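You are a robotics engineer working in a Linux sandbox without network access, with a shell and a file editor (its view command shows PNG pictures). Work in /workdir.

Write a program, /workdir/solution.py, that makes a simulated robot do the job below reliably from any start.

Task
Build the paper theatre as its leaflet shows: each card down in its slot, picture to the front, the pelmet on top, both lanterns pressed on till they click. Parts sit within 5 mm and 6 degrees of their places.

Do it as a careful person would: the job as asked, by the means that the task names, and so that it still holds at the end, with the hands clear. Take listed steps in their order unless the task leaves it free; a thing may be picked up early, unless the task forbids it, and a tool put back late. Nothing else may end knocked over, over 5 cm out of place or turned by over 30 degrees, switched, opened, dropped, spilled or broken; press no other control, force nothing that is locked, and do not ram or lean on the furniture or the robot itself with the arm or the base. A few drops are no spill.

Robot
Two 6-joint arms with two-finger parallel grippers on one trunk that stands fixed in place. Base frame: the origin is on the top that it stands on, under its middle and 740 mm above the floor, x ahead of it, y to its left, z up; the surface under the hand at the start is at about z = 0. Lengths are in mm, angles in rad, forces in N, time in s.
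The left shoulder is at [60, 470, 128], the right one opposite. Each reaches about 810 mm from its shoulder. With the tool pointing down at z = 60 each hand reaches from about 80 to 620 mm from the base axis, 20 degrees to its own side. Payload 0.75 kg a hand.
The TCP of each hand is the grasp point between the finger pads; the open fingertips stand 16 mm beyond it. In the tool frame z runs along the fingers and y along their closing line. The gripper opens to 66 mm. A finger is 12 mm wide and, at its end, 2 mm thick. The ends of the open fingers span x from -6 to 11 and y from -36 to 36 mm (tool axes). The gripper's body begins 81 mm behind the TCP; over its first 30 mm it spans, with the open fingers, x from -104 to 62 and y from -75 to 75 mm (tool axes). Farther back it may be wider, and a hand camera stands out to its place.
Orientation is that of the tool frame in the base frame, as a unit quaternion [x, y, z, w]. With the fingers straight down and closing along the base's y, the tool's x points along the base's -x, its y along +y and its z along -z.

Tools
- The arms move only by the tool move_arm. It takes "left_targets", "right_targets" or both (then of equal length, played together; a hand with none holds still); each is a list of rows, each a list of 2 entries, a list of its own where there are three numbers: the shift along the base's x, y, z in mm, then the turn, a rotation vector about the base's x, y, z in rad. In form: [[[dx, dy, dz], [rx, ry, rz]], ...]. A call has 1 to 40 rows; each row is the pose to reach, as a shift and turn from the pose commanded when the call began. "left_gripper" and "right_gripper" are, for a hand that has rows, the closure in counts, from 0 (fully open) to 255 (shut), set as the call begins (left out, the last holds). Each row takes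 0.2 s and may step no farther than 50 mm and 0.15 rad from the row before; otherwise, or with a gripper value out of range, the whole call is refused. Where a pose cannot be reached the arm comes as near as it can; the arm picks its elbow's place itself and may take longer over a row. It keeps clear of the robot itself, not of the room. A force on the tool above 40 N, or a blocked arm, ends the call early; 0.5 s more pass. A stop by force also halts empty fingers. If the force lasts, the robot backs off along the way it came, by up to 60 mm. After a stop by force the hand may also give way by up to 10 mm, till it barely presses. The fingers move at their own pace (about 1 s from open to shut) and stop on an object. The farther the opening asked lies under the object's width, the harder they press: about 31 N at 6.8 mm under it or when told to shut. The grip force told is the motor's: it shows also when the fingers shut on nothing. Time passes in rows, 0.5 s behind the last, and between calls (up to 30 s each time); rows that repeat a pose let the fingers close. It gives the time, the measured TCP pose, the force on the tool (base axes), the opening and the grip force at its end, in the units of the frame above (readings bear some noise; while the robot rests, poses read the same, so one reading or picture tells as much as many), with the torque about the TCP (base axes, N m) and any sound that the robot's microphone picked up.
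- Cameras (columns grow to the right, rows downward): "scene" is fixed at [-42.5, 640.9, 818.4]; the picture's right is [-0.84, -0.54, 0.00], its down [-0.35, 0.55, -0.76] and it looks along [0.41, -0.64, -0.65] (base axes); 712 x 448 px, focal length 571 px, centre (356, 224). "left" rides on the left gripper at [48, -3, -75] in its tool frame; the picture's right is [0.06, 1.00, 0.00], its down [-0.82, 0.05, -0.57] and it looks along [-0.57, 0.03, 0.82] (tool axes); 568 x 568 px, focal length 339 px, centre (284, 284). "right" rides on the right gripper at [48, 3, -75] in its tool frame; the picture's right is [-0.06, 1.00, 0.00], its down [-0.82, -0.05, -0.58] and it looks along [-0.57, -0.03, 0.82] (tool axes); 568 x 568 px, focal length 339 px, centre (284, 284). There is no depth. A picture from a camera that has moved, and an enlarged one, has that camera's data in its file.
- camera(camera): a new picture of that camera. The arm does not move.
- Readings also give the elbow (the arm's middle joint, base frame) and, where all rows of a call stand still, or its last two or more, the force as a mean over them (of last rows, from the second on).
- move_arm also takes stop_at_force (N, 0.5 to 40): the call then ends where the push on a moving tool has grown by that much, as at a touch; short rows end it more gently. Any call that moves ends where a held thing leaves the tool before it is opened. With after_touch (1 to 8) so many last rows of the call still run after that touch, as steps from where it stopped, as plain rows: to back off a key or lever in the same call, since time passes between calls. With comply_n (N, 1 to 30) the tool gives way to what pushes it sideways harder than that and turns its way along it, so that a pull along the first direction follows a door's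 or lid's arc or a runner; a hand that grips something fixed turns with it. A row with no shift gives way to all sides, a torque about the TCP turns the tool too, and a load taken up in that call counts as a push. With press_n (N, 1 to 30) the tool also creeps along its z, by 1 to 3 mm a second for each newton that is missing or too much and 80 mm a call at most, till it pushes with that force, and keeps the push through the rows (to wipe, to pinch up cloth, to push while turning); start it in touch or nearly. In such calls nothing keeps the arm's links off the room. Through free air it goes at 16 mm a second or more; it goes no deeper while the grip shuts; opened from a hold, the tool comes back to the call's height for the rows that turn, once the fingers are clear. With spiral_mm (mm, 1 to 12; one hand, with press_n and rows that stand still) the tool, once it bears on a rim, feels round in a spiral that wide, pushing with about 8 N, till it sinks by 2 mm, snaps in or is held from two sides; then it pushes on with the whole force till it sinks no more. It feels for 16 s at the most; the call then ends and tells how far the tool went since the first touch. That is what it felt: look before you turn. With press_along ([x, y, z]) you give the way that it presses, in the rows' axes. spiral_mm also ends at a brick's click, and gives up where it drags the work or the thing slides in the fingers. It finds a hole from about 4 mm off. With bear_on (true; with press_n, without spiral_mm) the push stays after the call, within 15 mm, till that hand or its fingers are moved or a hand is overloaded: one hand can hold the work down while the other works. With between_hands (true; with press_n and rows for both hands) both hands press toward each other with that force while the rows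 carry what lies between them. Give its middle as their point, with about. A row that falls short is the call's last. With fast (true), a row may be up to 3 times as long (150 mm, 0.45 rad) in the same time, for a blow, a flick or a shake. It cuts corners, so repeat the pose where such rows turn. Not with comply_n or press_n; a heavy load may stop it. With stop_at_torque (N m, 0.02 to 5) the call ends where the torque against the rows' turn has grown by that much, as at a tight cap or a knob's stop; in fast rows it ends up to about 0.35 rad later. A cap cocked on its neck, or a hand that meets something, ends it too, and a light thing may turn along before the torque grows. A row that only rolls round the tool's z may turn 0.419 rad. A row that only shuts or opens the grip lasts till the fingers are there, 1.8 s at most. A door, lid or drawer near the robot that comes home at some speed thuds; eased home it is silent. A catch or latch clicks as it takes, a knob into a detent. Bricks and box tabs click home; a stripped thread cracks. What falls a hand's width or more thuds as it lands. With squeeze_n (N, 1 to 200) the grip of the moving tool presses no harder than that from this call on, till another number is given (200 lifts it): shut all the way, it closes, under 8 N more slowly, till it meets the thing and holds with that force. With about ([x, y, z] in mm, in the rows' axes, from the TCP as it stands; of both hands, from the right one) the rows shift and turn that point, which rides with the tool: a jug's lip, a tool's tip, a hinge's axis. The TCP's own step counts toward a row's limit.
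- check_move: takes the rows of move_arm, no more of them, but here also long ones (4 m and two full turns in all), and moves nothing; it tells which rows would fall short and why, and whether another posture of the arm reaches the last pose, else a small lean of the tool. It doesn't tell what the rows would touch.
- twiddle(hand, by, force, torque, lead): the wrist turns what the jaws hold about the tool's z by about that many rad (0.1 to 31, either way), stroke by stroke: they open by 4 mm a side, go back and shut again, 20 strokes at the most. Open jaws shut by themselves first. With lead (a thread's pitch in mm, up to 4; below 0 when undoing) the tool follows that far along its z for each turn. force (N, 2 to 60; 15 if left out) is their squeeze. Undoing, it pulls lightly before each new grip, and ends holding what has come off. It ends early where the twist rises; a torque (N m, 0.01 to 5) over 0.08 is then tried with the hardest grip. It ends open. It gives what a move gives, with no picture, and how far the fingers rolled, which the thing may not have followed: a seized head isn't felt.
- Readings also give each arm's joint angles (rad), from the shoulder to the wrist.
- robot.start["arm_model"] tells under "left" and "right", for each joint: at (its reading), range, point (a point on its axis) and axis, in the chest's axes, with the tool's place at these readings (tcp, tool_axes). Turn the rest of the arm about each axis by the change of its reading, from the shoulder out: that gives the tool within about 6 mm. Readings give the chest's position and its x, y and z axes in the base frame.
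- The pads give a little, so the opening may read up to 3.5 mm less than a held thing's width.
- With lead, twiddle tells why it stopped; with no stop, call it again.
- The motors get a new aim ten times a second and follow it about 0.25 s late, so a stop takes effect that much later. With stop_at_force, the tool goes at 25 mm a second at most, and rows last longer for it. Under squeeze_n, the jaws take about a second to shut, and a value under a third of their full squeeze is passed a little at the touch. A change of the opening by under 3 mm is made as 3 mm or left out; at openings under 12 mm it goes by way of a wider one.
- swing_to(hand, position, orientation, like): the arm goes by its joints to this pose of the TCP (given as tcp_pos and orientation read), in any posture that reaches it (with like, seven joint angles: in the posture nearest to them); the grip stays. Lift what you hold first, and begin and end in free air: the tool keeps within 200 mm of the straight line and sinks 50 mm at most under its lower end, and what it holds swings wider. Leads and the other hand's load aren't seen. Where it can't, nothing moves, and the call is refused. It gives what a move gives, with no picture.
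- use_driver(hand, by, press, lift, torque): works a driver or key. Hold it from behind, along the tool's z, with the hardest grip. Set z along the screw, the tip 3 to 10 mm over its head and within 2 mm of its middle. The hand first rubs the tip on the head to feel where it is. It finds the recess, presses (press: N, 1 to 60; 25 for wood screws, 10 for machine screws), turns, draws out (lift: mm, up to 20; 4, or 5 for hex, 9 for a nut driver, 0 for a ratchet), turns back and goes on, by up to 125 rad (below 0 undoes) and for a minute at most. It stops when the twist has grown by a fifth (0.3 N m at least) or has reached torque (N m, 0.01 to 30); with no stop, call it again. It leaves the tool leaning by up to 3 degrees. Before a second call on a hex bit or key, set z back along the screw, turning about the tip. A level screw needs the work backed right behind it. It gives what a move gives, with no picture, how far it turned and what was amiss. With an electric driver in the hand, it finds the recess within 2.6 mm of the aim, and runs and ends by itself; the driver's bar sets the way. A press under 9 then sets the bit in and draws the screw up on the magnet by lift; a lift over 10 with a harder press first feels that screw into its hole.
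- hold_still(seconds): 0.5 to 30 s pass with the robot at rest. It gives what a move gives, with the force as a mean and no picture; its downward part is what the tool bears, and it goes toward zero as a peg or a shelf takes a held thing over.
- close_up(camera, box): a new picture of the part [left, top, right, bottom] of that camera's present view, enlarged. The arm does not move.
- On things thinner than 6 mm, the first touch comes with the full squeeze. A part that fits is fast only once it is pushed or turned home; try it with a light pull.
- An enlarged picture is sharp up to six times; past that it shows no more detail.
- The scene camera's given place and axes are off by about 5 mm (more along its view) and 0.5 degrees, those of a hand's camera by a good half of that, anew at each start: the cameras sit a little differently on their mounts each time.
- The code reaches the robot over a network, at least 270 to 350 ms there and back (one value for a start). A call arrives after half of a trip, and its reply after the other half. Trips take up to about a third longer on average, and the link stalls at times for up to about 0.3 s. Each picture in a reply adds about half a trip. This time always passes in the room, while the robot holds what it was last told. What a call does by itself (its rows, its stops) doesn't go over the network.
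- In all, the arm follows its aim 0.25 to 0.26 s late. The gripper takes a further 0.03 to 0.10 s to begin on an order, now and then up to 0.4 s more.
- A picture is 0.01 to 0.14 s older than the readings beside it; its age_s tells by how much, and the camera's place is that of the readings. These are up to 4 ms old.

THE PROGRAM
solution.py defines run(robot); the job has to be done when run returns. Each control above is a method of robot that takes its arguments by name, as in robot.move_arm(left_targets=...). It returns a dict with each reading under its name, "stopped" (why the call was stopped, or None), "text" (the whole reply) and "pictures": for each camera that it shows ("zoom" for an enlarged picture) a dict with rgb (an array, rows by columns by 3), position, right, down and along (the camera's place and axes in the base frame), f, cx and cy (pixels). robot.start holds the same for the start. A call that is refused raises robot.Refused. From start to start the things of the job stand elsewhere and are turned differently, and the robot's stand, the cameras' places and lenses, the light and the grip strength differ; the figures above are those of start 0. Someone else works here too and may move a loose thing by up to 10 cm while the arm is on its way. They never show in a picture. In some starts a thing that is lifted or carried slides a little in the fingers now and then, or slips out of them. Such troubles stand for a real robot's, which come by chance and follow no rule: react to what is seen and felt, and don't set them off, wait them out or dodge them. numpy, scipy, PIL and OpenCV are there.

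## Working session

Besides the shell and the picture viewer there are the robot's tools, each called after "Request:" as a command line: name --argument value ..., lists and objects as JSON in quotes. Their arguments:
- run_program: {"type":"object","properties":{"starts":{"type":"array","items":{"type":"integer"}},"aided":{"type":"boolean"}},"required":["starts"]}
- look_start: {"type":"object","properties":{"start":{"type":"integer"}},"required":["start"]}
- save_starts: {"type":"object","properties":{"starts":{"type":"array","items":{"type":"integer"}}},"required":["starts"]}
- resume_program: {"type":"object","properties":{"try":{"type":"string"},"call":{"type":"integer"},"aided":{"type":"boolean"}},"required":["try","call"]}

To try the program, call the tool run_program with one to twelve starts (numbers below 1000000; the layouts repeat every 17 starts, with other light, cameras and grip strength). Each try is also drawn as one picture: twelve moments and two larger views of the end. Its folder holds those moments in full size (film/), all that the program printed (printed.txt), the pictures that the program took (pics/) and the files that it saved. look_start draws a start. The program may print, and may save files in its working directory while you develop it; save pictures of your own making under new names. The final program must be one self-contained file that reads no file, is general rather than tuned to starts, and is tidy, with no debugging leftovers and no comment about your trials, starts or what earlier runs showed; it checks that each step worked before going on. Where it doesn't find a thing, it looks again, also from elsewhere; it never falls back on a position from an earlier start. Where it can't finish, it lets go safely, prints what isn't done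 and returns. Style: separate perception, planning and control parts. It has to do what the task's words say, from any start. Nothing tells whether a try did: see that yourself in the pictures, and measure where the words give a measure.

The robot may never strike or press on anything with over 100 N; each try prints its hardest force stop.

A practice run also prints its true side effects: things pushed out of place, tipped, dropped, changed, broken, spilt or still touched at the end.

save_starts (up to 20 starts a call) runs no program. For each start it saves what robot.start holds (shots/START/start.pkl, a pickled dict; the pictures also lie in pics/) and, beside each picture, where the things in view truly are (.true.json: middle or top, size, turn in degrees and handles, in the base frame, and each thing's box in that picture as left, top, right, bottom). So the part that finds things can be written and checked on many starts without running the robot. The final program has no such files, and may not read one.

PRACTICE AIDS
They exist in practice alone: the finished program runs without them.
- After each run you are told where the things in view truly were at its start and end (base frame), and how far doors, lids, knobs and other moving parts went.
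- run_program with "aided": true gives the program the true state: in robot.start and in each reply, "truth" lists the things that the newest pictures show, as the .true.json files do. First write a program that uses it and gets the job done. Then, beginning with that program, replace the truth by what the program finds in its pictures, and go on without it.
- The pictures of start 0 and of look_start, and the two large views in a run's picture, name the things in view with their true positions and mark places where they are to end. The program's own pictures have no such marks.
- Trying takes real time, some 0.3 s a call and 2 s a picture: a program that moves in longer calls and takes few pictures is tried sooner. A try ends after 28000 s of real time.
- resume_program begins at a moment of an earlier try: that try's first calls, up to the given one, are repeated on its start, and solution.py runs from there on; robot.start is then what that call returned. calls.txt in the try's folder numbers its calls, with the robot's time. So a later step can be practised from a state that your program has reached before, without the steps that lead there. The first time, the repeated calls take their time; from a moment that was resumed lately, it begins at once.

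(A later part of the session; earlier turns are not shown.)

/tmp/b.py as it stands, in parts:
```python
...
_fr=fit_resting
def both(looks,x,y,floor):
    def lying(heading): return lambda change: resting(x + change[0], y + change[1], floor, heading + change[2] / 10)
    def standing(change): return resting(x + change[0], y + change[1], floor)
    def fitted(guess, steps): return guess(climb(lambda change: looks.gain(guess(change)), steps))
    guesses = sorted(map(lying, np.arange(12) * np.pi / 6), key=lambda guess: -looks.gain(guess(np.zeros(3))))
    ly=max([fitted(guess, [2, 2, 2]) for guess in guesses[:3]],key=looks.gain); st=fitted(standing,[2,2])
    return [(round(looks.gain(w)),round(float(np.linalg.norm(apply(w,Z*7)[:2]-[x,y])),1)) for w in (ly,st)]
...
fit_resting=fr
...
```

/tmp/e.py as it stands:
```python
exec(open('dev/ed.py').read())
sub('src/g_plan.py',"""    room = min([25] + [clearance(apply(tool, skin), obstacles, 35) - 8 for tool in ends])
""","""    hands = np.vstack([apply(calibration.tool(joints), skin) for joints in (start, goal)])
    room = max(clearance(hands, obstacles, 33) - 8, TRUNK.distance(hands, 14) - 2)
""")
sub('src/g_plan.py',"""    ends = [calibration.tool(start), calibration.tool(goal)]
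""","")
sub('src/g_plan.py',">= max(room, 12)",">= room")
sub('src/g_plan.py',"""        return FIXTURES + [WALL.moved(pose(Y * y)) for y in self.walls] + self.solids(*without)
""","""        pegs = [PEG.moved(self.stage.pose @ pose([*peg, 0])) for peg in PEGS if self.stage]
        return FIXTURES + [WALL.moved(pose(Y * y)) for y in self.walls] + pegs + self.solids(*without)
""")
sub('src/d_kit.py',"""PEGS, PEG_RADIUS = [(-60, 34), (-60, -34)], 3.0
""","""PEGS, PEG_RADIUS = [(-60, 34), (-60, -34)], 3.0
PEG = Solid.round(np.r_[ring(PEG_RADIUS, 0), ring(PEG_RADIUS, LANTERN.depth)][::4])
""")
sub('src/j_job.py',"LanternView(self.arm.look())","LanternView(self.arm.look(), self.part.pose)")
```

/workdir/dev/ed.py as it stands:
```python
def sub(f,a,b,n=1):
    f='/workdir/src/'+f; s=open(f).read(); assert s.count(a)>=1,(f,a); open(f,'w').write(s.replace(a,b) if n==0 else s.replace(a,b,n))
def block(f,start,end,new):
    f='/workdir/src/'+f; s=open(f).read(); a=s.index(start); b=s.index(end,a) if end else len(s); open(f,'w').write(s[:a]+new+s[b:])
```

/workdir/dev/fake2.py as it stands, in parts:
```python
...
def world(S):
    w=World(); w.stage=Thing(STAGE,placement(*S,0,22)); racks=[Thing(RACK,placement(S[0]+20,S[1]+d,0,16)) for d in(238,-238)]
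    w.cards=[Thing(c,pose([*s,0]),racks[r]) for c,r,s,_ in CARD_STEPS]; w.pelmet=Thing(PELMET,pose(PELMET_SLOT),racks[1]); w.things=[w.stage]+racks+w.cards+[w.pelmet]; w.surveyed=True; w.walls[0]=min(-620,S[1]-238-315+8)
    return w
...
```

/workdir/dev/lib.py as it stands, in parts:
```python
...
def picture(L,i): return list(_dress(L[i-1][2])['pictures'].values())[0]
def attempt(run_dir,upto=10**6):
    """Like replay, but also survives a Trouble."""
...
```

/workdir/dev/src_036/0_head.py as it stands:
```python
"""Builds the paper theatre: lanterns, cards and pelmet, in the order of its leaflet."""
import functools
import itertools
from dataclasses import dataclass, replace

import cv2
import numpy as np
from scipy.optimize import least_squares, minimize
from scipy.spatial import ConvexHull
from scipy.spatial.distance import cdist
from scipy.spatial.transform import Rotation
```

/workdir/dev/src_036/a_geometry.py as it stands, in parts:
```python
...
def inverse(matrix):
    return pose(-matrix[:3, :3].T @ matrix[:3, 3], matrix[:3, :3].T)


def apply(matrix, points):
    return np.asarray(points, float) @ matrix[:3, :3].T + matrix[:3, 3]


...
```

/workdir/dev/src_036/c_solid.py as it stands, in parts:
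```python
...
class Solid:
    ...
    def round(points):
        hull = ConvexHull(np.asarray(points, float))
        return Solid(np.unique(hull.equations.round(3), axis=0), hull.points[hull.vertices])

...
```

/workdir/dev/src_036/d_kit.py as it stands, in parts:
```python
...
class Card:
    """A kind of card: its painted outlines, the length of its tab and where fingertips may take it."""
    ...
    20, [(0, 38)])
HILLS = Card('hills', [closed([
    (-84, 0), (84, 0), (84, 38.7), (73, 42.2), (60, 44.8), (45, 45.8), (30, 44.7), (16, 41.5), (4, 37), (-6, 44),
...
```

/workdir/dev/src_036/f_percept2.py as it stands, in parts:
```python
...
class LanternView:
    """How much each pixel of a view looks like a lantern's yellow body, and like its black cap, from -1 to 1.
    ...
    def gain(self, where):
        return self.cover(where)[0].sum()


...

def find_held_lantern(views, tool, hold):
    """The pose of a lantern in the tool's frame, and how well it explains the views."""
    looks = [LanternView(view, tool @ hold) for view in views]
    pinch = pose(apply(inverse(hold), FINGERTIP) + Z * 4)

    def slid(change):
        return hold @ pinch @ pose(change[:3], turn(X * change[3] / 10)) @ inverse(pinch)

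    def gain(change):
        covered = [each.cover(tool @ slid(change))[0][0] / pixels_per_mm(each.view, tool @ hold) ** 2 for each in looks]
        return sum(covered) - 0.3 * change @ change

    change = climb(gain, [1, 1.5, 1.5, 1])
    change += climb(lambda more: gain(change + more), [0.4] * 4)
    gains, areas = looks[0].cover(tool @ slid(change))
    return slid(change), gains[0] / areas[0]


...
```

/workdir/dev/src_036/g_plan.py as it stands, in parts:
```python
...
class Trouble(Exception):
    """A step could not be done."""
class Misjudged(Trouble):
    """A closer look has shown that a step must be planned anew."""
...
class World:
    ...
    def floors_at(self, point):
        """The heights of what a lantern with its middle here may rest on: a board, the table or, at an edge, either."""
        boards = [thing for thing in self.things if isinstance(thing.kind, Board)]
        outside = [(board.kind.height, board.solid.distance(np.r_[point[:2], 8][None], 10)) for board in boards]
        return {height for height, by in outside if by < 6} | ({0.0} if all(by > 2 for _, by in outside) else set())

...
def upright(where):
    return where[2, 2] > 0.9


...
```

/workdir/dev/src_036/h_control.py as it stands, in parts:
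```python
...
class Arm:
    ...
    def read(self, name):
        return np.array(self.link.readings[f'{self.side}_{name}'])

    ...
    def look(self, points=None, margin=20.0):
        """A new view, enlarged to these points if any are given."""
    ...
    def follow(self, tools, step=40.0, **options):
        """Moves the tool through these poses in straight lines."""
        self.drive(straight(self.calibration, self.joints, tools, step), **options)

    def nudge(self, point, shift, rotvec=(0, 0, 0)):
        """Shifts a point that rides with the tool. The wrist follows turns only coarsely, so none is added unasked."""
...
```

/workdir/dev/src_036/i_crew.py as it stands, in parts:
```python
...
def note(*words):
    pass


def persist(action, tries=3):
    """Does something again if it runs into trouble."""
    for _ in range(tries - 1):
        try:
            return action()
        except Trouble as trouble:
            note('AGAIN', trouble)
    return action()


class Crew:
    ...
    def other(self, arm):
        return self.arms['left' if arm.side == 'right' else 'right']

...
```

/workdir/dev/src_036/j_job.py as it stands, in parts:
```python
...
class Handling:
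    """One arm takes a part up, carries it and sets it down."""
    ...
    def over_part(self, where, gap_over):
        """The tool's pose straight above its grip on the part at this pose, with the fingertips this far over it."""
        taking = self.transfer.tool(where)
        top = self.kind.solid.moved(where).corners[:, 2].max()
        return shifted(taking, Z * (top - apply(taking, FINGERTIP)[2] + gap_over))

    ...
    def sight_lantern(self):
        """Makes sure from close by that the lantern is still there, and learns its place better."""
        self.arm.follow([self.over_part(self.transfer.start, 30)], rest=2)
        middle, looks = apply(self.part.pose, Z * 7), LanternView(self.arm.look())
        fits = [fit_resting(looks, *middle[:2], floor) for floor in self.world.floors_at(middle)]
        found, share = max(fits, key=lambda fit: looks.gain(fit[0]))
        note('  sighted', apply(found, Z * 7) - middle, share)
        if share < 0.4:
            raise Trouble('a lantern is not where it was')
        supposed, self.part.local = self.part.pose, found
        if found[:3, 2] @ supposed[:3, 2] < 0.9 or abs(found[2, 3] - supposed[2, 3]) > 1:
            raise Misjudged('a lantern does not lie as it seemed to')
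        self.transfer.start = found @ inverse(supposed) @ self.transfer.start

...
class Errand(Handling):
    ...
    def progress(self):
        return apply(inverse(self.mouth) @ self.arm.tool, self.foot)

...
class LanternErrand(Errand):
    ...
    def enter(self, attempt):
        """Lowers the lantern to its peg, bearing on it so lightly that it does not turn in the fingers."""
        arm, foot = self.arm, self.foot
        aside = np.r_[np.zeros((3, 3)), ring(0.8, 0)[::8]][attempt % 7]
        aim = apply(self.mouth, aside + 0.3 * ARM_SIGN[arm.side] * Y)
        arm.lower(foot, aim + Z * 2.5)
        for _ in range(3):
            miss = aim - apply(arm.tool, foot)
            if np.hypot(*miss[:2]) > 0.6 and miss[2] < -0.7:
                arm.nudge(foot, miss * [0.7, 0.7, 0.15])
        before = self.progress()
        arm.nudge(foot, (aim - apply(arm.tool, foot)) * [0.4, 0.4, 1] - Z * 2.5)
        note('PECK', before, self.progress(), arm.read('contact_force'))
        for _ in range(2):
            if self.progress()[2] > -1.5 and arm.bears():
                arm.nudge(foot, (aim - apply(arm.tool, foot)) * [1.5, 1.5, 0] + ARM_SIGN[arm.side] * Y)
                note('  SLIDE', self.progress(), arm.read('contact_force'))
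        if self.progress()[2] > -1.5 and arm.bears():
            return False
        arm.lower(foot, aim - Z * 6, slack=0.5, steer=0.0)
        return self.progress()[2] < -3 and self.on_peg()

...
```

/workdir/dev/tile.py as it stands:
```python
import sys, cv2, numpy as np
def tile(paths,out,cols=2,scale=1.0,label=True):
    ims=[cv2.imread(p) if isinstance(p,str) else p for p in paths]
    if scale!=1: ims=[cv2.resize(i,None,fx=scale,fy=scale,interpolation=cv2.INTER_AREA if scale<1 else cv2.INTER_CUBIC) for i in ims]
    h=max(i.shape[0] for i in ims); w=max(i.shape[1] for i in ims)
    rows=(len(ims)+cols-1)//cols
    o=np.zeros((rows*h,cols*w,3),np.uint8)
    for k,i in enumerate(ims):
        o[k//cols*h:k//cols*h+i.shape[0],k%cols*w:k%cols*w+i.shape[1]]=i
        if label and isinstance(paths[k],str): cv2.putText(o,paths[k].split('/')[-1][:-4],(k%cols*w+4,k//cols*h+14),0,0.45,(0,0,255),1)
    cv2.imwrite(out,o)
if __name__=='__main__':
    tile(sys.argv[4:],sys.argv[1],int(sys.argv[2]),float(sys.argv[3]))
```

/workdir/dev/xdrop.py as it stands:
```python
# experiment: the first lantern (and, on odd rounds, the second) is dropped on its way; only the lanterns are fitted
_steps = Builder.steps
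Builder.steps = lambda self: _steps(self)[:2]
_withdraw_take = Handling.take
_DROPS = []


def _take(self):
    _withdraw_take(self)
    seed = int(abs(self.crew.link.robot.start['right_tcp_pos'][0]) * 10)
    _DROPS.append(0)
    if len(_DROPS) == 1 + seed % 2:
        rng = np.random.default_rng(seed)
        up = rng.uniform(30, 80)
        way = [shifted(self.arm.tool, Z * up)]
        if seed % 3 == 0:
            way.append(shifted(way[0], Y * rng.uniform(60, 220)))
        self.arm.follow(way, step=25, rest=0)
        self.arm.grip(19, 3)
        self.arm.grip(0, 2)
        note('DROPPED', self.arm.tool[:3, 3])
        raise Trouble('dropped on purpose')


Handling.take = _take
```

```bash
cd /workdir && cat src/e_vision.py src/f_percept.py
```

```text
# ======================================================================================================
# Perception: fitting known outlines to pictures
# ======================================================================================================

BARE_CARD = np.array([1.0, 0.83, 0.6], np.float32)   # the colour of unpainted card; any paint is darker in a channel
DIRECTIONS = 16


class View:
    """A picture and the pose of the camera that took it."""

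    def __init__(self, picture, camera):
        self.picture, self.rgb = picture, picture['rgb'].astype(np.float32)
        smooth = cv2.GaussianBlur(self.rgb, (0, 0), 0.7)
        hue = np.clip((smooth[..., 1] + 3) / (smooth[..., 0] + 3), 0.5, 1) ** 3
        green = cv2.GaussianBlur((self.rgb[..., 1] / 150) ** 2.2, (0, 0), 0.7)    # as light, in which blur shifts no edge
        self.tones = np.dstack([(smooth / BARE_CARD).min(2), 250 * green, 250 * hue])
        self.focal, self.centre = picture['f'], np.array([picture['cx'], picture['cy']])
        self.size = np.array(self.rgb.shape[1::-1])
        self.camera = camera
        self.maps = {}

    def pixels(self, local):
        """Where points of the camera's frame appear."""
        return self.centre + self.focal * local[..., :2] / np.maximum(local[..., 2:], 1.0)

    def project(self, points):
        return self.pixels(apply(inverse(self.camera), points))

    def point_at(self, pixel, height):
        """The point at this height that a pixel shows."""
        ray = self.camera[:3, :3] @ np.r_[(pixel - self.centre) / self.focal, 1]
        return self.camera[:3, 3] + ray * (height - self.camera[2, 3]) / ray[2]

    def holds(self, pixels, border=4):
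        return ((pixels > border) & (pixels < self.size - border)).all(-1)

    def trace(self, edges, relative):
        """The pixels of edges that have this pose in the camera's frame, and the normals toward their bright side."""
        pixels = self.pixels(apply(relative, edges.points))
        along = unit(self.pixels(apply(relative, edges.points + 0.1 * edges.along)) - pixels)
        return pixels, along[:, ::-1] * [-1, 1]

    def edge_maps(self, tone, shrink):
        """For each direction, how much the shrunk picture brightens that way, smeared a little."""
        if (tone, shrink) not in self.maps:
            small = cv2.resize(self.tones[..., tone], None, fx=1 / shrink, fy=1 / shrink, interpolation=cv2.INTER_AREA)
            down, right = np.gradient(small) / (cv2.dilate(small, np.ones((5, 5))) + 25)
            maps = self.maps[tone, shrink] = []
            for angle in np.arange(DIRECTIONS) * 2 * np.pi / DIRECTIONS:
                cos, sin = np.cos(angle), np.sin(angle)
                rise = (right * cos + down * sin - 0.7 * np.abs(down * cos - right * sin) - 0.01) / 0.06
                maps.append(cv2.GaussianBlur(np.clip(rise, 0, 1).astype(np.float32), (0, 0), 1.0))
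        return self.maps[tone, shrink]

    def search(self, outlines, tones, reach, shrink=1):
        """Slides each traced outline over the picture. Gives for each its best score and shift."""
        reach = int(np.ceil(reach / shrink))
        side = 2 * reach + 1
        maps = {tone: [np.pad(edge_map, side) for edge_map in self.edge_maps(tone, shrink)] for tone in set(tones)}
        found = []
        for pixels, normals in outlines:
            inside = self.holds(pixels, (1 - reach) * shrink)
            corners = np.floor(pixels[inside] / shrink).astype(int) + side - reach
            turns = np.round(np.arctan2(*normals[inside].T[::-1]) * DIRECTIONS / (2 * np.pi)).astype(int)
            scores = np.zeros((side, side), np.float32)
            for (column, row), tone, direction in zip(corners, tones[inside], turns % DIRECTIONS):
                scores += maps[tone][direction][row:row + side, column:column + side]
            row, column = np.unravel_index(scores.argmax(), scores.shape)
            found.append((scores[row, column] / max(len(pixels), 1), (np.array([column, row]) - reach) * shrink))
        return found

    def contrast(self, pixels, normal, offsets):
        """How sharply the colour changes, in whatever way, at these offsets along a normal from each pixel."""
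        colour = np.log(cv2.GaussianBlur(self.rgb, (0, 0), 0.6) + 12)
        sideways = normal[::-1] * [1, -1]
        probes = pixels[:, None] + offsets[:, None] * normal - 0.5
        change = sum(sign * cv2.remap(colour, (probes + 0.7 * sign * normal + k * sideways).astype(np.float32), None,
                                      cv2.INTER_CUBIC, borderMode=cv2.BORDER_REPLICATE)
                     for k in (-1.5, 0, 1.5) for sign in (1, -1)) / 3
        strength = np.linalg.norm(change, axis=2) + 2 * change.std(axis=2)
        return strength / (strength.max(1, keepdims=True) + 0.1)

    def snap(self, edges, pixels, normals, radius):
        """How far along each normal the picture's own edge lies, and whether there is one."""
        offsets = np.arange(-2 * radius - 2, 2 * radius + 2.01, 0.25)
        probes = pixels[:, None] + offsets[:, None] * normals[:, None] - 0.5
        sideways = (normals[:, ::-1] * [1, -1])[:, None]
        profile = sum(cv2.remap(self.tones, (probes + k * sideways).astype(np.float32), None, cv2.INTER_CUBIC,
                                borderMode=cv2.BORDER_REPLICATE) for k in (-1, 0, 1))[np.arange(len(edges)), :, edges.tone] / 3
        bright = profile.max(1, keepdims=True)
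        raw, profile = profile / (bright + 15), np.maximum(profile, edges.floor[:, None] * bright) / (bright + 15)
        rise, offsets = np.maximum(profile[:, 8:] - profile[:, :-8], 0), offsets[4:-4]
        peak = np.arange(len(edges)), (rise * np.exp(-0.5 * (offsets / radius) ** 2)).argmax(1)
        weight = rise ** 2 * (np.abs(offsets - offsets[peak[1]][:, None]) <= 1.6) + 1e-12
        cut_off = (profile - raw)[peak] / ((profile - raw + 0.01)[peak] + rise[peak])    # shifts a blurred edge
        return (weight * offsets).sum(1) / weight.sum(1) - 1.2 * cut_off, rise[peak] > 0.07


@dataclass
class Sight:
    """Edges in a view. `place` maps the unknowns to the edges' pose in the camera's frame."""
    view: View
    edges: Edges
    place: object

    def trace(self, unknowns):
        return self.view.trace(self.edges, self.place(unknowns))

    def pixels(self, unknowns):
        return self.view.pixels(apply(self.place(unknowns), self.edges.points))


@dataclass
class Fit:
    unknowns: np.ndarray
    doubt: np.ndarray    # the covariance of the unknowns
    shares: list         # for each sight, the share of its points that lie on an edge of the picture


def descend(misses, unknowns, spreads, noise):
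    """A few robust Gauss-Newton steps, with a prior about zero."""
    for _ in range(4):
        miss = misses(unknowns)
        slopes = np.array([misses(unknowns + step) - miss for step in np.diag(spreads * 1e-3)]).T * 1e3
        weight = 1 / (noise ** 2 + miss ** 2)
        doubt = np.linalg.inv(slopes.T @ (weight[:, None] * slopes) + np.eye(len(spreads)))
        unknowns = unknowns - spreads * (doubt @ (slopes.T @ (weight * miss) + unknowns / spreads))
    return unknowns, doubt * np.outer(spreads, spreads)


def refine(sights, spreads, unknowns=None, radius=4.0):
    """Draws the edges onto those of the pictures, from about this many pixels away."""
    spreads = np.asarray(spreads, float)
    unknowns = np.zeros(len(spreads)) if unknowns is None else unknowns
    for radius in np.r_[np.geomspace(radius, 1.5, 5), 1.5]:
        targets = []
        for sight in sights:
            pixels, normals = sight.trace(unknowns)
            offsets, strong = sight.view.snap(sight.edges, pixels, normals, radius)
            targets.append((pixels + offsets[:, None] * normals, normals, strong & sight.view.holds(pixels)))

        def misses(values):
            return [((sight.pixels(values) - pixels) * normals).sum(1)[used]
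                    for sight, (pixels, normals, used) in zip(sights, targets)]

        unknowns, doubt = descend(lambda values: np.concatenate(misses(values)), unknowns, spreads, radius / 2.5)
    shares = [(np.abs(miss) < 1.5).sum() / max(sight.view.holds(sight.pixels(unknowns)).sum(), 1)
              for sight, miss in zip(sights, misses(unknowns))]
    return Fit(unknowns, doubt, shares)


def locate(sight, spreads, guesses, reach, shrink=1, tries=1):
    """Searches round each guess of the unknowns, within this many pixels, and refines the most promising."""
    spreads, fits = np.asarray(spreads, float), []
    found = sight.view.search([sight.trace(guess) for guess in guesses], sight.edges.tone, reach, shrink)
    for index in np.argsort([-score for score, _ in found])[:tries]:
        guess = np.asarray(guesses[index], float)
        targets = sight.pixels(guess) + found[index][1]
        step, _ = descend(lambda values: (sight.pixels(guess + values) - targets).ravel(),
                          np.zeros(len(spreads)), spreads, 2.0 * reach)
        fits.append(refine([sight], spreads, guess + step, 2.5 * shrink + 1.5))
    return max(fits, key=lambda fit: fit.shares[0] * sight.view.holds(sight.pixels(fit.unknowns)).sum())
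# ======================================================================================================
# Perception: the arms' true poses, and the things on the table
# ======================================================================================================


def placement(x, y, yaw, height):
    return pose([x, y, height], turn(Z * yaw))


def level(board, height=STAGE_TOP):
    return placement(*board[:2, 3], rotvec_of(board[:3, :3])[2], height)


class Calibration:
    """Where an arm's tool and camera truly are, given the angles that its motors read."""
    SPREADS = np.r_[[0.07] * 6, spread(3, 0.6), spread(1.5, 0.3)]

    def __init__(self, chain, mount):
        self.chain, self.told_mount, self.mount = chain, mount, mount
        self.adopt(np.zeros(18))

    def adopt(self, errors):
        self.offsets, self.base, self.flange = errors[:6], twist(errors[6:12]), twist(errors[12:])

    def tool(self, joints):
        return self.base @ self.chain.forward(joints + self.offsets) @ self.flange

    def camera(self, joints):
        return self.tool(joints) @ self.mount

    def joints(self, tool, seed):
        solved = self.chain.solve(inverse(self.base) @ tool @ inverse(self.flange), seed + self.offsets)
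        return None if solved is None else solved - self.offsets

    def learn_mount(self, views, opening):
        """Finds the camera's place on the hand from the outline of the fingers, which is all that these views share."""
        blend = View({**views[0].picture, 'rgb': np.mean([view.rgb for view in views], axis=0)}, None)
        sight = Sight(blend, finger_edges(opening), lambda error: inverse(self.told_mount @ twist(error)))
        fit = locate(sight, spread([2, 2, 4], 0.3), [spread(Z * depth, 0) for depth in range(-12, 13, 2)], 30, tries=2)
        if fit.shares[0] > 0.8:
            self.mount = self.told_mount @ twist(fit.unknowns)
        return fit.shares[0] > 0.8

    def learn_arm(self, sightings, stage):
        """Fits the arm's errors to sightings of the stage. Gives the stage's pose and each sighting's misfit."""
        guess = np.r_[stage[:2, 3], rotvec_of(stage[:3, :3])[2]]
        weights = [np.linalg.cholesky(np.linalg.inv(0.1 * doubt + np.diag(spread(0.15, 0.03) ** 2))).T
                   for _, _, doubt in sightings]

        def misfits(values):
            self.adopt(values[3:] * self.SPREADS)
            board = placement(*(guess + values[:3] * [100, 100, 1]), STAGE_TOP)
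            return board, np.array([weight @ gap(np.eye(4), inverse(board @ camera) @ self.camera(joints))
                                    for (joints, camera, _), weight in zip(sightings, weights)])

        best = least_squares(lambda values: np.r_[misfits(values)[1].ravel(), values], np.zeros(21), ftol=1e-4).x
        board, misfit = misfits(best)
        return board, np.linalg.norm(misfit, axis=1)


def visible(view, edges, where, solids):
    """Those edges of a thing at this pose that no solid hides from the camera."""
    return edges[edges.moved(where).seen_from(view.camera[:3, 3], solids)]


def shown(view, card, where, solids):
    return visible(view, card.edges_from(apply(inverse(where), view.camera[:3, 3])), where, solids)


def sight_of(view, edges, where):
    """A sight whose unknowns shift and turn the thing in its own frame."""
    relative = inverse(view.camera) @ where
    return Sight(view, edges, lambda change: relative @ twist(change))


def pixels_per_mm(view, where):
    return view.focal / np.linalg.norm(where[:3, 3] - view.camera[:3, 3])


def planar_guesses(spacing, count, yaw_deg, heights=(0,)):
    steps = spacing * (np.arange(count) - (count - 1) / 2)
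    return [np.array([x, y, z, 0, 0, yaw]) for x in steps for y in steps for z in heights
            for yaw in np.radians(3 * np.arange(-(yaw_deg // 3), yaw_deg // 3 + 1))]


def discover_stage(view, near):
    """The stage's rough pose, searched for widely by a camera whose own pose is only roughly known."""
    sight = sight_of(view, SLOT_RIMS[::2], near)
    fit = locate(sight, spread([200, 200, 15], [4, 4, 30]), planar_guesses(110, 5, 30, (-12, 12)),
                 70 * pixels_per_mm(view, near), shrink=2, tries=6)
    in_view = view.holds(sight.pixels(fit.unknowns)).mean()
    return near @ twist(fit.unknowns) if fit.shares[0] * in_view > 0.6 else None


def sight_stage(view, stage, solids):
    """The camera's pose in the frame of the bare stage, with its covariance, or None."""
    sight = Sight(view, visible(view, SLOT_RIMS, stage, solids),
                  lambda error: inverse(view.camera @ twist(error)) @ stage)
    guesses = [np.r_[0, 0, depth, 0, 0, roll] for depth in (-12, 0, 12) for roll in np.radians(np.arange(-9, 9.1, 1.5))]
    fit = locate(sight, spread(12, 4), guesses, 70, tries=2)
    if fit.shares[0] * view.holds(sight.pixels(fit.unknowns)).sum() < 0.6 * len(SLOT_RIMS):
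        return None
    return inverse(sight.place(fit.unknowns)), fit.doubt


def stage_edges(eye, solids):
    """The stage's edges that show from a point in its frame. Its top is brighter than its sides, and it is redder
    than the open table, in shadow too."""
    rim = STAGE.rim
    facing = ((eye - rim.points) * np.cross(Z, rim.along)).sum(1) > 0
    near, outline = rim[facing], rim[~facing & (rim.along[:, 0] == 0)] + rim[facing].moved(pose(-Z * STAGE_TOP))
    edges = (SLOT_RIMS + replace(near, floor=near.floor + 0.7)
             + replace(outline, along=-outline.along, floor=outline.floor + 0.7, tone=np.full(len(outline), HUE)))
    return edges[edges.seen_from(eye, solids)]


def find_stage(view, near, solids, reach):
    """The stage's pose as this camera has it, or None."""
    to_stage = inverse(near)
    edges = stage_edges(apply(to_stage, view.camera[:3, 3]), [solid.moved(to_stage) for solid in solids])
    edges = edges[view.holds(view.project(apply(near, edges.points)), -reach * pixels_per_mm(view, near) * (reach > 10))]
    if len(edges) < 20:
        return None
    found, share = find_board(view, edges, near, reach, min(reach // 2, 21))
    note('  stage', gap(near, found) * [1, 1, 1, 57, 57, 57], share, len(edges))
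    return found if share > (0.55 if reach < 10 else 0.7) else None


def rack_edges(number):
    edges = RACK.rim
    for card, rack, slot, _ in CARD_STEPS:
        if rack == number:
            edges += card.edges[::4].moved(pose([*slot, 0]))
    return edges


def find_board(view, edges, near, reach, yaw_deg):
    """The pose of a level board that lies within this reach of where it is expected, and the share of it seen."""
    count = int(np.ceil(reach / 55))
    fit = locate(sight_of(view, edges, near), spread([reach, reach, 0.4], [0.1, 0.1, yaw_deg + 1]),
                 planar_guesses(110, count, yaw_deg), min(reach, 70) * pixels_per_mm(view, near),
                 shrink=1 if count == 1 else 2, tries=count ** 2)
    found = near @ twist(fit.unknowns)
    return found, fit.shares[0] * view.holds(view.project(apply(found, edges.points))).mean()


def find_standing(view, card, near, solids, reach=6):
    """The pose of a card that stands in a slot, where it may lean, and the share of it seen; None where it is hidden."""
    edges = shown(view, card, near, solids)
    if len(edges) < 25:
        return near, None
    guesses = [np.r_[0, 0, 0, 0, lean, 0] for lean in np.radians(np.arange(-3, 3.1, 0.5))]
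    fit = locate(sight_of(view, edges, near), spread([0.5, 1, 1], [0.7, 2, 0.7]), guesses, reach * pixels_per_mm(view, near))
    return near @ twist(fit.unknowns), fit.shares[0]


def find_held(view, card, tool, hold, solids):
    """The pose of a card in the tool's frame, and the share of it seen. It can slide and swing between the fingers."""
    pinch = apply(inverse(hold), FINGERTIP)
    relative = inverse(view.camera) @ tool @ hold

    def slid(change):
        return pose(pinch + change[:3], turn(change[3:])) @ pose(-pinch)

    edges = shown(view, card, tool @ hold, solids)
    if len(edges) < 25:
        return hold, 0.0
    eye = np.abs(inverse(relative)[:2, 3])
    doubt = spread(0.4 * X * (eye[1] > 2 * eye[0]), 0)    # nearly edge on, a shift across its plane looks like a slide
    guesses = [np.r_[0, 0, 0, swing, 0, 0] for swing in np.radians(np.arange(-20, 20.1, 2))]
    fit = locate(Sight(view, edges, lambda change: relative @ slid(change)), np.maximum(card.slip, doubt), guesses,
                 14 * pixels_per_mm(view, tool @ hold), shrink=2, tries=2)
    return hold @ slid(fit.unknowns), fit.shares[0]


def edge_on_lines(card, eye):
    """The points of a card that make its lines in a view from nearly within its plane."""
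    rays = (card.border - eye)[:, 1:]
    middle = unit(rays.mean(0))
    sectors = np.round(np.arctan2(rays @ (middle[::-1] * [1, -1]), rays @ middle) / 0.008)
    order = np.lexsort((np.linalg.norm(rays, axis=1), sectors))
    first = np.flatnonzero(np.diff(sectors[order], prepend=-np.inf))
    near, far = card.border[order[first]], card.border[order[np.r_[first[1:], 0] - 1]]
    face = X * card.thickness / 2 * np.sign(eye[0])
    return np.r_[near + face, near - face, (far + face)[:len(far) * (abs(eye[0]) > card.thickness / 2)]]


def find_plane(view, card, tool, hold, solids):
    """The card's pose in the tool's frame, with its plane as the hand's own camera sees it, edge on."""
    pinch, where = apply(inverse(hold), FINGERTIP), tool @ hold
    points = edge_on_lines(card, apply(inverse(where), view.camera[:3, 3]))
    pixels = view.project(apply(where, points))
    seen = view.holds(pixels, 12) & ~np.any([solid.hides(view.camera[:3, 3], apply(where, points), 0.3) for solid in solids], axis=0)
    points, pixels = points[seen], pixels[seen]
    across = view.project(apply(where, points + X)) - pixels
    normal, offsets = unit(across.mean(0)), np.arange(-16, 16.01, 0.125)
    contrast = view.contrast(pixels, normal, offsets)
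    levers = np.c_[np.ones(len(points)), points[:, 2] - pinch[2], pinch[1] - points[:, 1]] * (across @ normal)[:, None]
    spreads, best = np.array([0.8, 0.012, 0.012]), np.zeros(3)
    for width in (2.5, 0.4):
        trials = best + box(*[np.linspace(-width, width, 21)] * 3) * spreads
        columns = np.clip(np.round((trials @ levers.T - offsets[0]) * 8).astype(int), 0, len(offsets) - 1)
        scores = contrast[np.arange(len(points)), columns].mean(1)
        chosen = np.argmax(scores - 0.004 * ((trials / spreads) ** 2).sum(1))
        best = trials[chosen]
    note('  plane', best * [1, 57.3, 57.3], scores[chosen], len(points))
    return hold @ pose(pinch + X * best[0], turn([0, best[1], best[2]])) @ pose(-pinch), scores[chosen]
```

```bash
cd /workdir && sed -i "s#'src/#'#g" /tmp/e.py && python3 /tmp/e.py && grep -n "def route" -A 24 src/g_plan.py && python3 dev/build.py final && awk 'length>120 {print FILENAME": "FNR": "$0}' src/*.py | grep -v "note(" ; python3 dev/undefined.py
```

```text
154:def route(world, calibration, start, goal):
155-    """The joint angles that take an empty hand from one posture to another, over everything if need be, or None."""
156-    if goal is None:
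157-        return None
158-    obstacles, skin = world.obstacles(), hand_skin(FULL_OPENING)
159-    hands = np.vstack([apply(calibration.tool(joints), skin) for joints in (start, goal)])
160-    room = max(clearance(hands, obstacles, 33) - 8, TRUNK.distance(hands, 14) - 2)
161-    least = min(ELBOW_ROOM, elbow_room(world, calibration, start)) - 8
162-    ceilings = [0] * world.surveyed + [world.ceiling() + extra for extra in (0, 30, 70)]
163-    for by_hub, ceiling in itertools.product((False, True), ceilings):
164-        try:
165-            up, down = [[joints] + ascent(calibration, joints, ceiling, 40) for joints in (start, goal)]
166-        except Trouble:
167-            continue
168-        halfway = (up[-1] + down[-1]) / 2
169-        stops = [up[-1]] + [np.r_[min(halfway[0], 0.9), -0.1, 1.6, 0, 1.6, halfway[5]]] * by_hub + [down[-1]]
170-        across = [joints for first, last in zip(stops, stops[1:])
171-                  for joints in np.linspace(first, last, int(np.abs(first - last).max() / 0.11) + 3)]
172-        path = up + across + down[::-1]
173-        if (clearance(swept(skin, [calibration.tool(joints) for joints in across], 30), obstacles) >= room
174-                and min(elbow_room(world, calibration, joints) for joints in path) > least):
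175-            return [joints for before, joints in zip(path, path[1:]) if np.abs(joints - before).max() > 1e-4] or [goal]
176-    return None
177-
178-
unused local eye in seen_from
unused local margin in seen_from
unused local x in on_face
unused local eye in edges_from
unused local x in slot_rim
unused local y in slot_rim
unused local half in slot_rim
unused local opening in finger_edges
unused local tool in finger_solids
unused local opening in finger_solids
unused local values in misses
unused local yaw_deg in planar_guesses
unused local heights in planar_guesses
unused local point in floors_at
unused local without in solids
unused local without in card_points
unused local skin in swept
unused local step in swept
unused local ceiling in route
unused local merit in vantages
unused local room in clearings
unused local others in clearings
unused local self in rows_between
unused local at in nudge
unused local words in note
unused local view in find_racks
unused local taken in spot_lantern
undefined _after in run
longest line 142 15 over 120Traceback (most recent call last):
  File "/workdir/dev/build.py", line 14, in <module>
    compile(text,'solution.py','exec')
    ~~~~~~~^^^^^^^^^^^^^^^^^^^^^^^^^^^
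  File "solution.py", line 1467
    def note(*words):
       ^
IndentationError: expected an indented block after 'except' statement on line 1466
```

```bash
cd /workdir && sed -i 's/^def both/def both/' /tmp/b.py && (for s in 3 13 9; do python3 /tmp/b.py runs/036_start$s 400 2>&1 | grep supposed; done) | sed 's/runs.036_start//'
```

```text
3 call 46 supposed up floor 16.0 lying/standing [(-419, 3.0), (1434, 0.4)]
3 call 119 supposed up floor 16.0 lying/standing [(-533, 10.5), (1290, 0.3)]
3 call 146 supposed lying floor 22.0 lying/standing [(3058, 1.8), (1246, 17.0)]
13 call 46 supposed up floor 16.0 lying/standing [(136, 148.9), (-518, 38.4)]
13 call 56 supposed up floor 16.0 lying/standing [(-678, 8.3), (1398, 0.2)]
13 call 82 supposed up floor 16.0 lying/standing [(1502, 21.5), (1389, 0.6)]
13 call 90 supposed lying floor 16.0 lying/standing [(2248, 1.1), (966, 13.7)]
13 call 95 supposed lying floor 16.0 lying/standing [(1593, 1.6), (1286, 20.3)]
13 call 123 supposed lying floor 0.0 lying/standing [(2682, 0.5), (-852, 13.9)]
9 call 45 supposed up floor 16.0 lying/standing [(-440, 3.1), (1464, 0.4)]
9 call 77 supposed lying floor 16.0 lying/standing [(885, 0.8), (-888, 13.7)]
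9 call 107 supposed up floor 0.0 lying/standing [(1469, 13.5), (920, 1.7)]
```

```bash
cd /workdir && cat > /tmp/c.py <<'E'
import sys
exec(open('dev/lib.py').read())
if '036' in sys.argv[1]: exec(open('dev/xdrop.py').read())
_LV=LanternView
state={}
def sl(self):
    self.arm.follow([self.over_part(self.transfer.start, 30)], rest=2)
    view=self.arm.look(); middle=apply(self.part.pose, Z * 7); out=[]
    for near in (self.part.pose,None):
        looks=LanternView(view,near)
        fits = [fit_resting(looks, *middle[:2], floor) for floor in self.world.floors_at(middle)]
        found, share = max(fits, key=lambda fit: looks.gain(fit[0]))
        out.append('%s %s %.2f'%('up' if upright(found) else 'ly',np.round(apply(found,Z*7)-middle,1),share))
    sys.stderr.write('%s %d was %s | new %s | old %s\n'%(sys.argv[1][5:],len(_LOG),'up' if upright(self.part.pose) else 'ly',*out))
    if share < 0.4: raise Trouble('a lantern is not where it was')
    supposed, self.part.local = self.part.pose, found
    if found[:3, 2] @ supposed[:3, 2] < 0.9 or abs(found[2, 3] - supposed[2, 3]) > 1: raise Misjudged('x')
    self.transfer.start = found @ inverse(supposed) @ self.transfer.start
Handling.sight_lantern=sl
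attempt(sys.argv[1],int(sys.argv[2]))
E
export SRC=dev/src_035; (for s in 52 56 57 58 59 60; do python3 /tmp/c.py runs/035_start$s 200 2>&1 | grep "| new"; done) > /tmp/o1 & (for s in 61 62 63 64 65 66; do python3 /tmp/c.py runs/035_start$s 200 2>&1 | grep "| new"; done) > /tmp/o2; wait; export SRC=dev/src_036;  (for s in 3 9 4; do python3 /tmp/c.py runs/036_start$s 200 2>&1 | grep "| new"; done) > /tmp/o3 & (for s in 13 5 8; do python3 /tmp/c.py runs/036_start$s 200 2>&1 | grep "| new"; done) > /tmp/o4; wait; cat /tmp/o1 /tmp/o2 /tmp/o3 /tmp/o4 | sed 's/_start/:/; s/  */ /g'
```

```text
036:3 46 was up | new up [ 0.1 -0.4 0. ] 0.78 | old up [ 0.1 -0.3 0. ] 0.90
036:3 119 was up | new up [-0.3 -0.1 0. ] 0.69 | old up [-0.2 -0.1 0. ] 0.85
036:3 146 was ly | new ly [-0. 1.8 0. ] 0.78 | old up [-13.3 13.3 -1. ] 0.82
036:3 153 was up | new ly [-18.6 -34.3 1. ] 0.20 | old ly [-18.6 -34.3 1. ] 0.20
036:3 168 was ly | new ly [-0.1 1.8 0. ] 0.79 | old up [-13.7 13.1 -1. ] 0.83
036:3 175 was up | new up [ 9.2 -7.4 0. ] -0.10 | old up [ 9.2 -7.4 0. ] -0.10
036:3 190 was ly | new ly [1.1 2.9 0. ] 0.72 | old up [-12.5 14.3 -1. ] 0.81
036:9 45 was up | new up [-0.3 -0.2 0. ] 0.74 | old up [-0.3 -0.2 0. ] 0.87
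036:9 77 was ly | new ly [ 0.8 -0.1 0. ] 0.49 | old ly [ 0.7 -0.1 0. ] 0.87
036:9 107 was up | new ly [-13.5 0.6 1. ] 0.73 | old ly [-13.6 0.6 1. ] 0.80
036:4 43 was up | new up [-0.1 -0.3 0. ] 0.81 | old up [-0.1 -0.3 0. ] 0.89
036:4 94 was ly | new ly [ 0.7 -2.4 0. ] 0.84 | old ly [ 0.8 -2.1 0. ] 0.97
036:4 119 was ly | new ly [-0.7 -0.5 0. ] 0.84 | old ly [-1.2 -0.8 0. ] 0.98
036:4 131 was ly | new ly [-0.7 -2.9 0. ] 0.87 | old ly [-0.7 -1.7 0. ] 0.94
036:4 160 was ly | new ly [-0.5 -0.6 0. ] 0.40 | old ly [-0.2 -0.7 0. ] 0.83
036:4 191 was up | new up [0.2 0.2 0. ] 0.80 | old up [0.3 0.2 0. ] 0.92
036:13 46 was up | new ly [145. -33.5 1. ] -0.62 | old ly [145. -33.5 1. ] -0.62
036:13 56 was up | new up [-0.1 -0.1 0. ] 0.71 | old up [-0.1 -0.1 0. ] 0.84
036:13 82 was up | new ly [ 13.2 -17. 1. ] 0.53 | old ly [ 13.2 -17. 1. ] 0.51
036:13 90 was ly | new ly [-4.2 3.1 0. ] 0.47 | old ly [-1.1 0.5 0. ] 0.77
036:13 95 was ly | new ly [ 1.4 -0.8 0. ] 0.60 | old ly [ 1.4 -0.4 0. ] 0.98
036:13 123 was ly | new ly [-0.5 0.2 0. ] 0.73 | old ly [-0.4 0.3 0. ] 0.86
036:13 152 was up | new up [ 0. -0.4 0. ] 0.76 | old up [ 0. -0.3 0. ] 0.93
036:13 200 was up | new up [ 0.4 -0.4 0. ] 0.73 | old up [ 0.4 -0.4 0. ] 0.89
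036:5 47 was up | new up [ 0.2 -0.6 0. ] 0.63 | old up [ 0.2 -0.6 0. ] 0.70
036:5 96 was up | new up [-0.1 -0.5 0. ] 0.72 | old up [-0.1 -0.5 0. ] 0.83
036:5 125 was ly | new ly [ 1.7 -1. 0. ] 0.65 | old ly [ 1.4 -0.5 0. ] 0.84
036:5 156 was up | new up [-0.9 0.3 0. ] 0.85 | old up [-0.8 0.2 0. ] 0.95
036:8 47 was up | new up [-0.6 -0.3 0. ] 0.82 | old up [-0.8 -0.1 0. ] 0.89
036:8 93 was up | new up [-0.6 -0.5 0. ] 0.77 | old up [-0.6 -0.5 0. ] 0.87
036:8 123 was ly | new ly [0.8 2.9 0. ] 0.74 | old ly [0.8 3.2 0. ] 0.91
036:8 151 was up | new up [-0.4 -1. 0. ] 0.86 | old up [-0.5 -1.1 0. ] 0.88
```

```bash
cd /workdir && cat > /tmp/e.py <<'E'
exec(open('dev/ed.py').read())
block('j_job.py',"        middle, looks = apply(self.part.pose, Z * 7)","        self.transfer.start = found @","""        supposed = self.part.pose
        found, share = find_lantern_again(self.arm.look(), self.world.floors_at, supposed)
        note('  sighted', apply(found, Z * 7) - apply(supposed, Z * 7), share)
        if share < 0.4:
            raise Trouble('a lantern is not where it was')
        self.part.local = found
        if not rest_alike(found, supposed):
            raise Misjudged('a lantern does not lie as it seemed to')
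""")
sub('f_percept2.py',"def find_held_lantern(",'''def rest_alike(one, other):
    return one[:3, 2] @ other[:3, 2] > 0.9 and abs(one[2, 3] - other[2, 3]) < 1


def find_lantern_again(view, floors_at, supposed):
    """The pose of a lantern that was seen from afar, and how well it explains the picture. Where it seems to rest
    otherwise, a shadow may have been taken for its body, so its own colour decides."""
    middle = apply(supposed, Z * 7)
    for near in (None, supposed):
        looks = LanternView(view, near)
        fits = [fit_resting(looks, *middle[:2], floor) for floor in floors_at(middle)]
        found, share = max(fits, key=lambda fit: looks.gain(fit[0]))
        if rest_alike(found, supposed):
            break
    return found, share


def find_held_lantern(''')
sub('i_crew.py',"""        try:
            return action()
        except Trouble as trouble:
            note('AGAIN', trouble)
""","""        with suppress(Trouble):
            return action()
        note('AGAIN')
""")
sub('0_head.py',"from dataclasses","from contextlib import suppress\nfrom dataclasses")
sub('j_job.py',"""        before = self.progress()
        arm.nudge(foot, (aim""","""        arm.nudge(foot, (aim""")
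sub('j_job.py',"note('PECK', before, ","note('PECK', ")
sub('d_kit.py',"Card('hills'","Card('row of hills'")
E
python3 /tmp/e.py; python3 dev/build.py final; awk 'length>120 {print FILENAME": "FNR": "$0}' src/*.py | grep -v "note("
```

```text
2235 lines
src/d_kit.py: 49:         self.edges = Edges.of([on_face(line, -self.thickness / 2) for line in paint], np.ptp(outline, axis=0).sum() / 70)
src/d_kit.py: 63:     OUTLINE = symmetric([(99.6, -9.35), (99.6, 13.7), (42.8, 13.7), (37.8, 20.1), (29.9, 24.7), (19.9, 27.6), (8, 29.3)])
src/d_kit.py: 87:     [(-5, 5.8), (-12, 5.2), (-16, 3), (-16, 0)] + grass(16) + [(3, 5.9), (2.9, 11.6), (5, 12.4), (9.7, 15.6), (12.1, 21),
src/e_vision.py: 16:         green = cv2.GaussianBlur((self.rgb[..., 1] / 150) ** 2.2, (0, 0), 0.7)    # as light, in which blur shifts no edge
src/e_vision.py: 90:                                 borderMode=cv2.BORDER_REPLICATE) for k in (-1, 0, 1))[np.arange(len(edges)), :, edges.tone] / 3
src/f_percept.py: 121:     edges = edges[view.holds(view.project(apply(near, edges.points)), -reach * pixels_per_mm(view, near) * (reach > 10))]
src/f_percept.py: 148:     """The pose of a card that stands in a slot, where it may lean, and the share of it seen; None where it is hidden."""
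src/f_percept.py: 153:     fit = locate(sight_of(view, edges, near), spread([0.5, 1, 1], [0.7, 2, 0.7]), guesses, reach * pixels_per_mm(view, near))
src/f_percept.py: 193:     seen = view.holds(pixels, 12) & ~np.any([solid.hides(view.camera[:3, 3], apply(where, points), 0.3) for solid in solids], axis=0)
src/g_plan.py: 277:     for (side, calibration), (rank, point), tilt in itertools.product(calibrations.items(), enumerate(kind.grips), kind.tilts):
src/j_job.py: 29:         self.crew.travel(self.arm, posture(self.world, self.arm.calibration, tool), opening, make_way=opening is not None, rest=1)
src/j_job.py: 226:         transfer.hold, _ = find_plane(arm.look(), self.kind, arm.tool, transfer.hold, finger_solids(arm.tool, arm.opening))
src/j_job.py: 360:         self.place = pose(PELMET_PLACE + X * (left + right) / 2 + Y * self.sideways, turn(Z * (right - left) / CURTAIN_SPAN))
```

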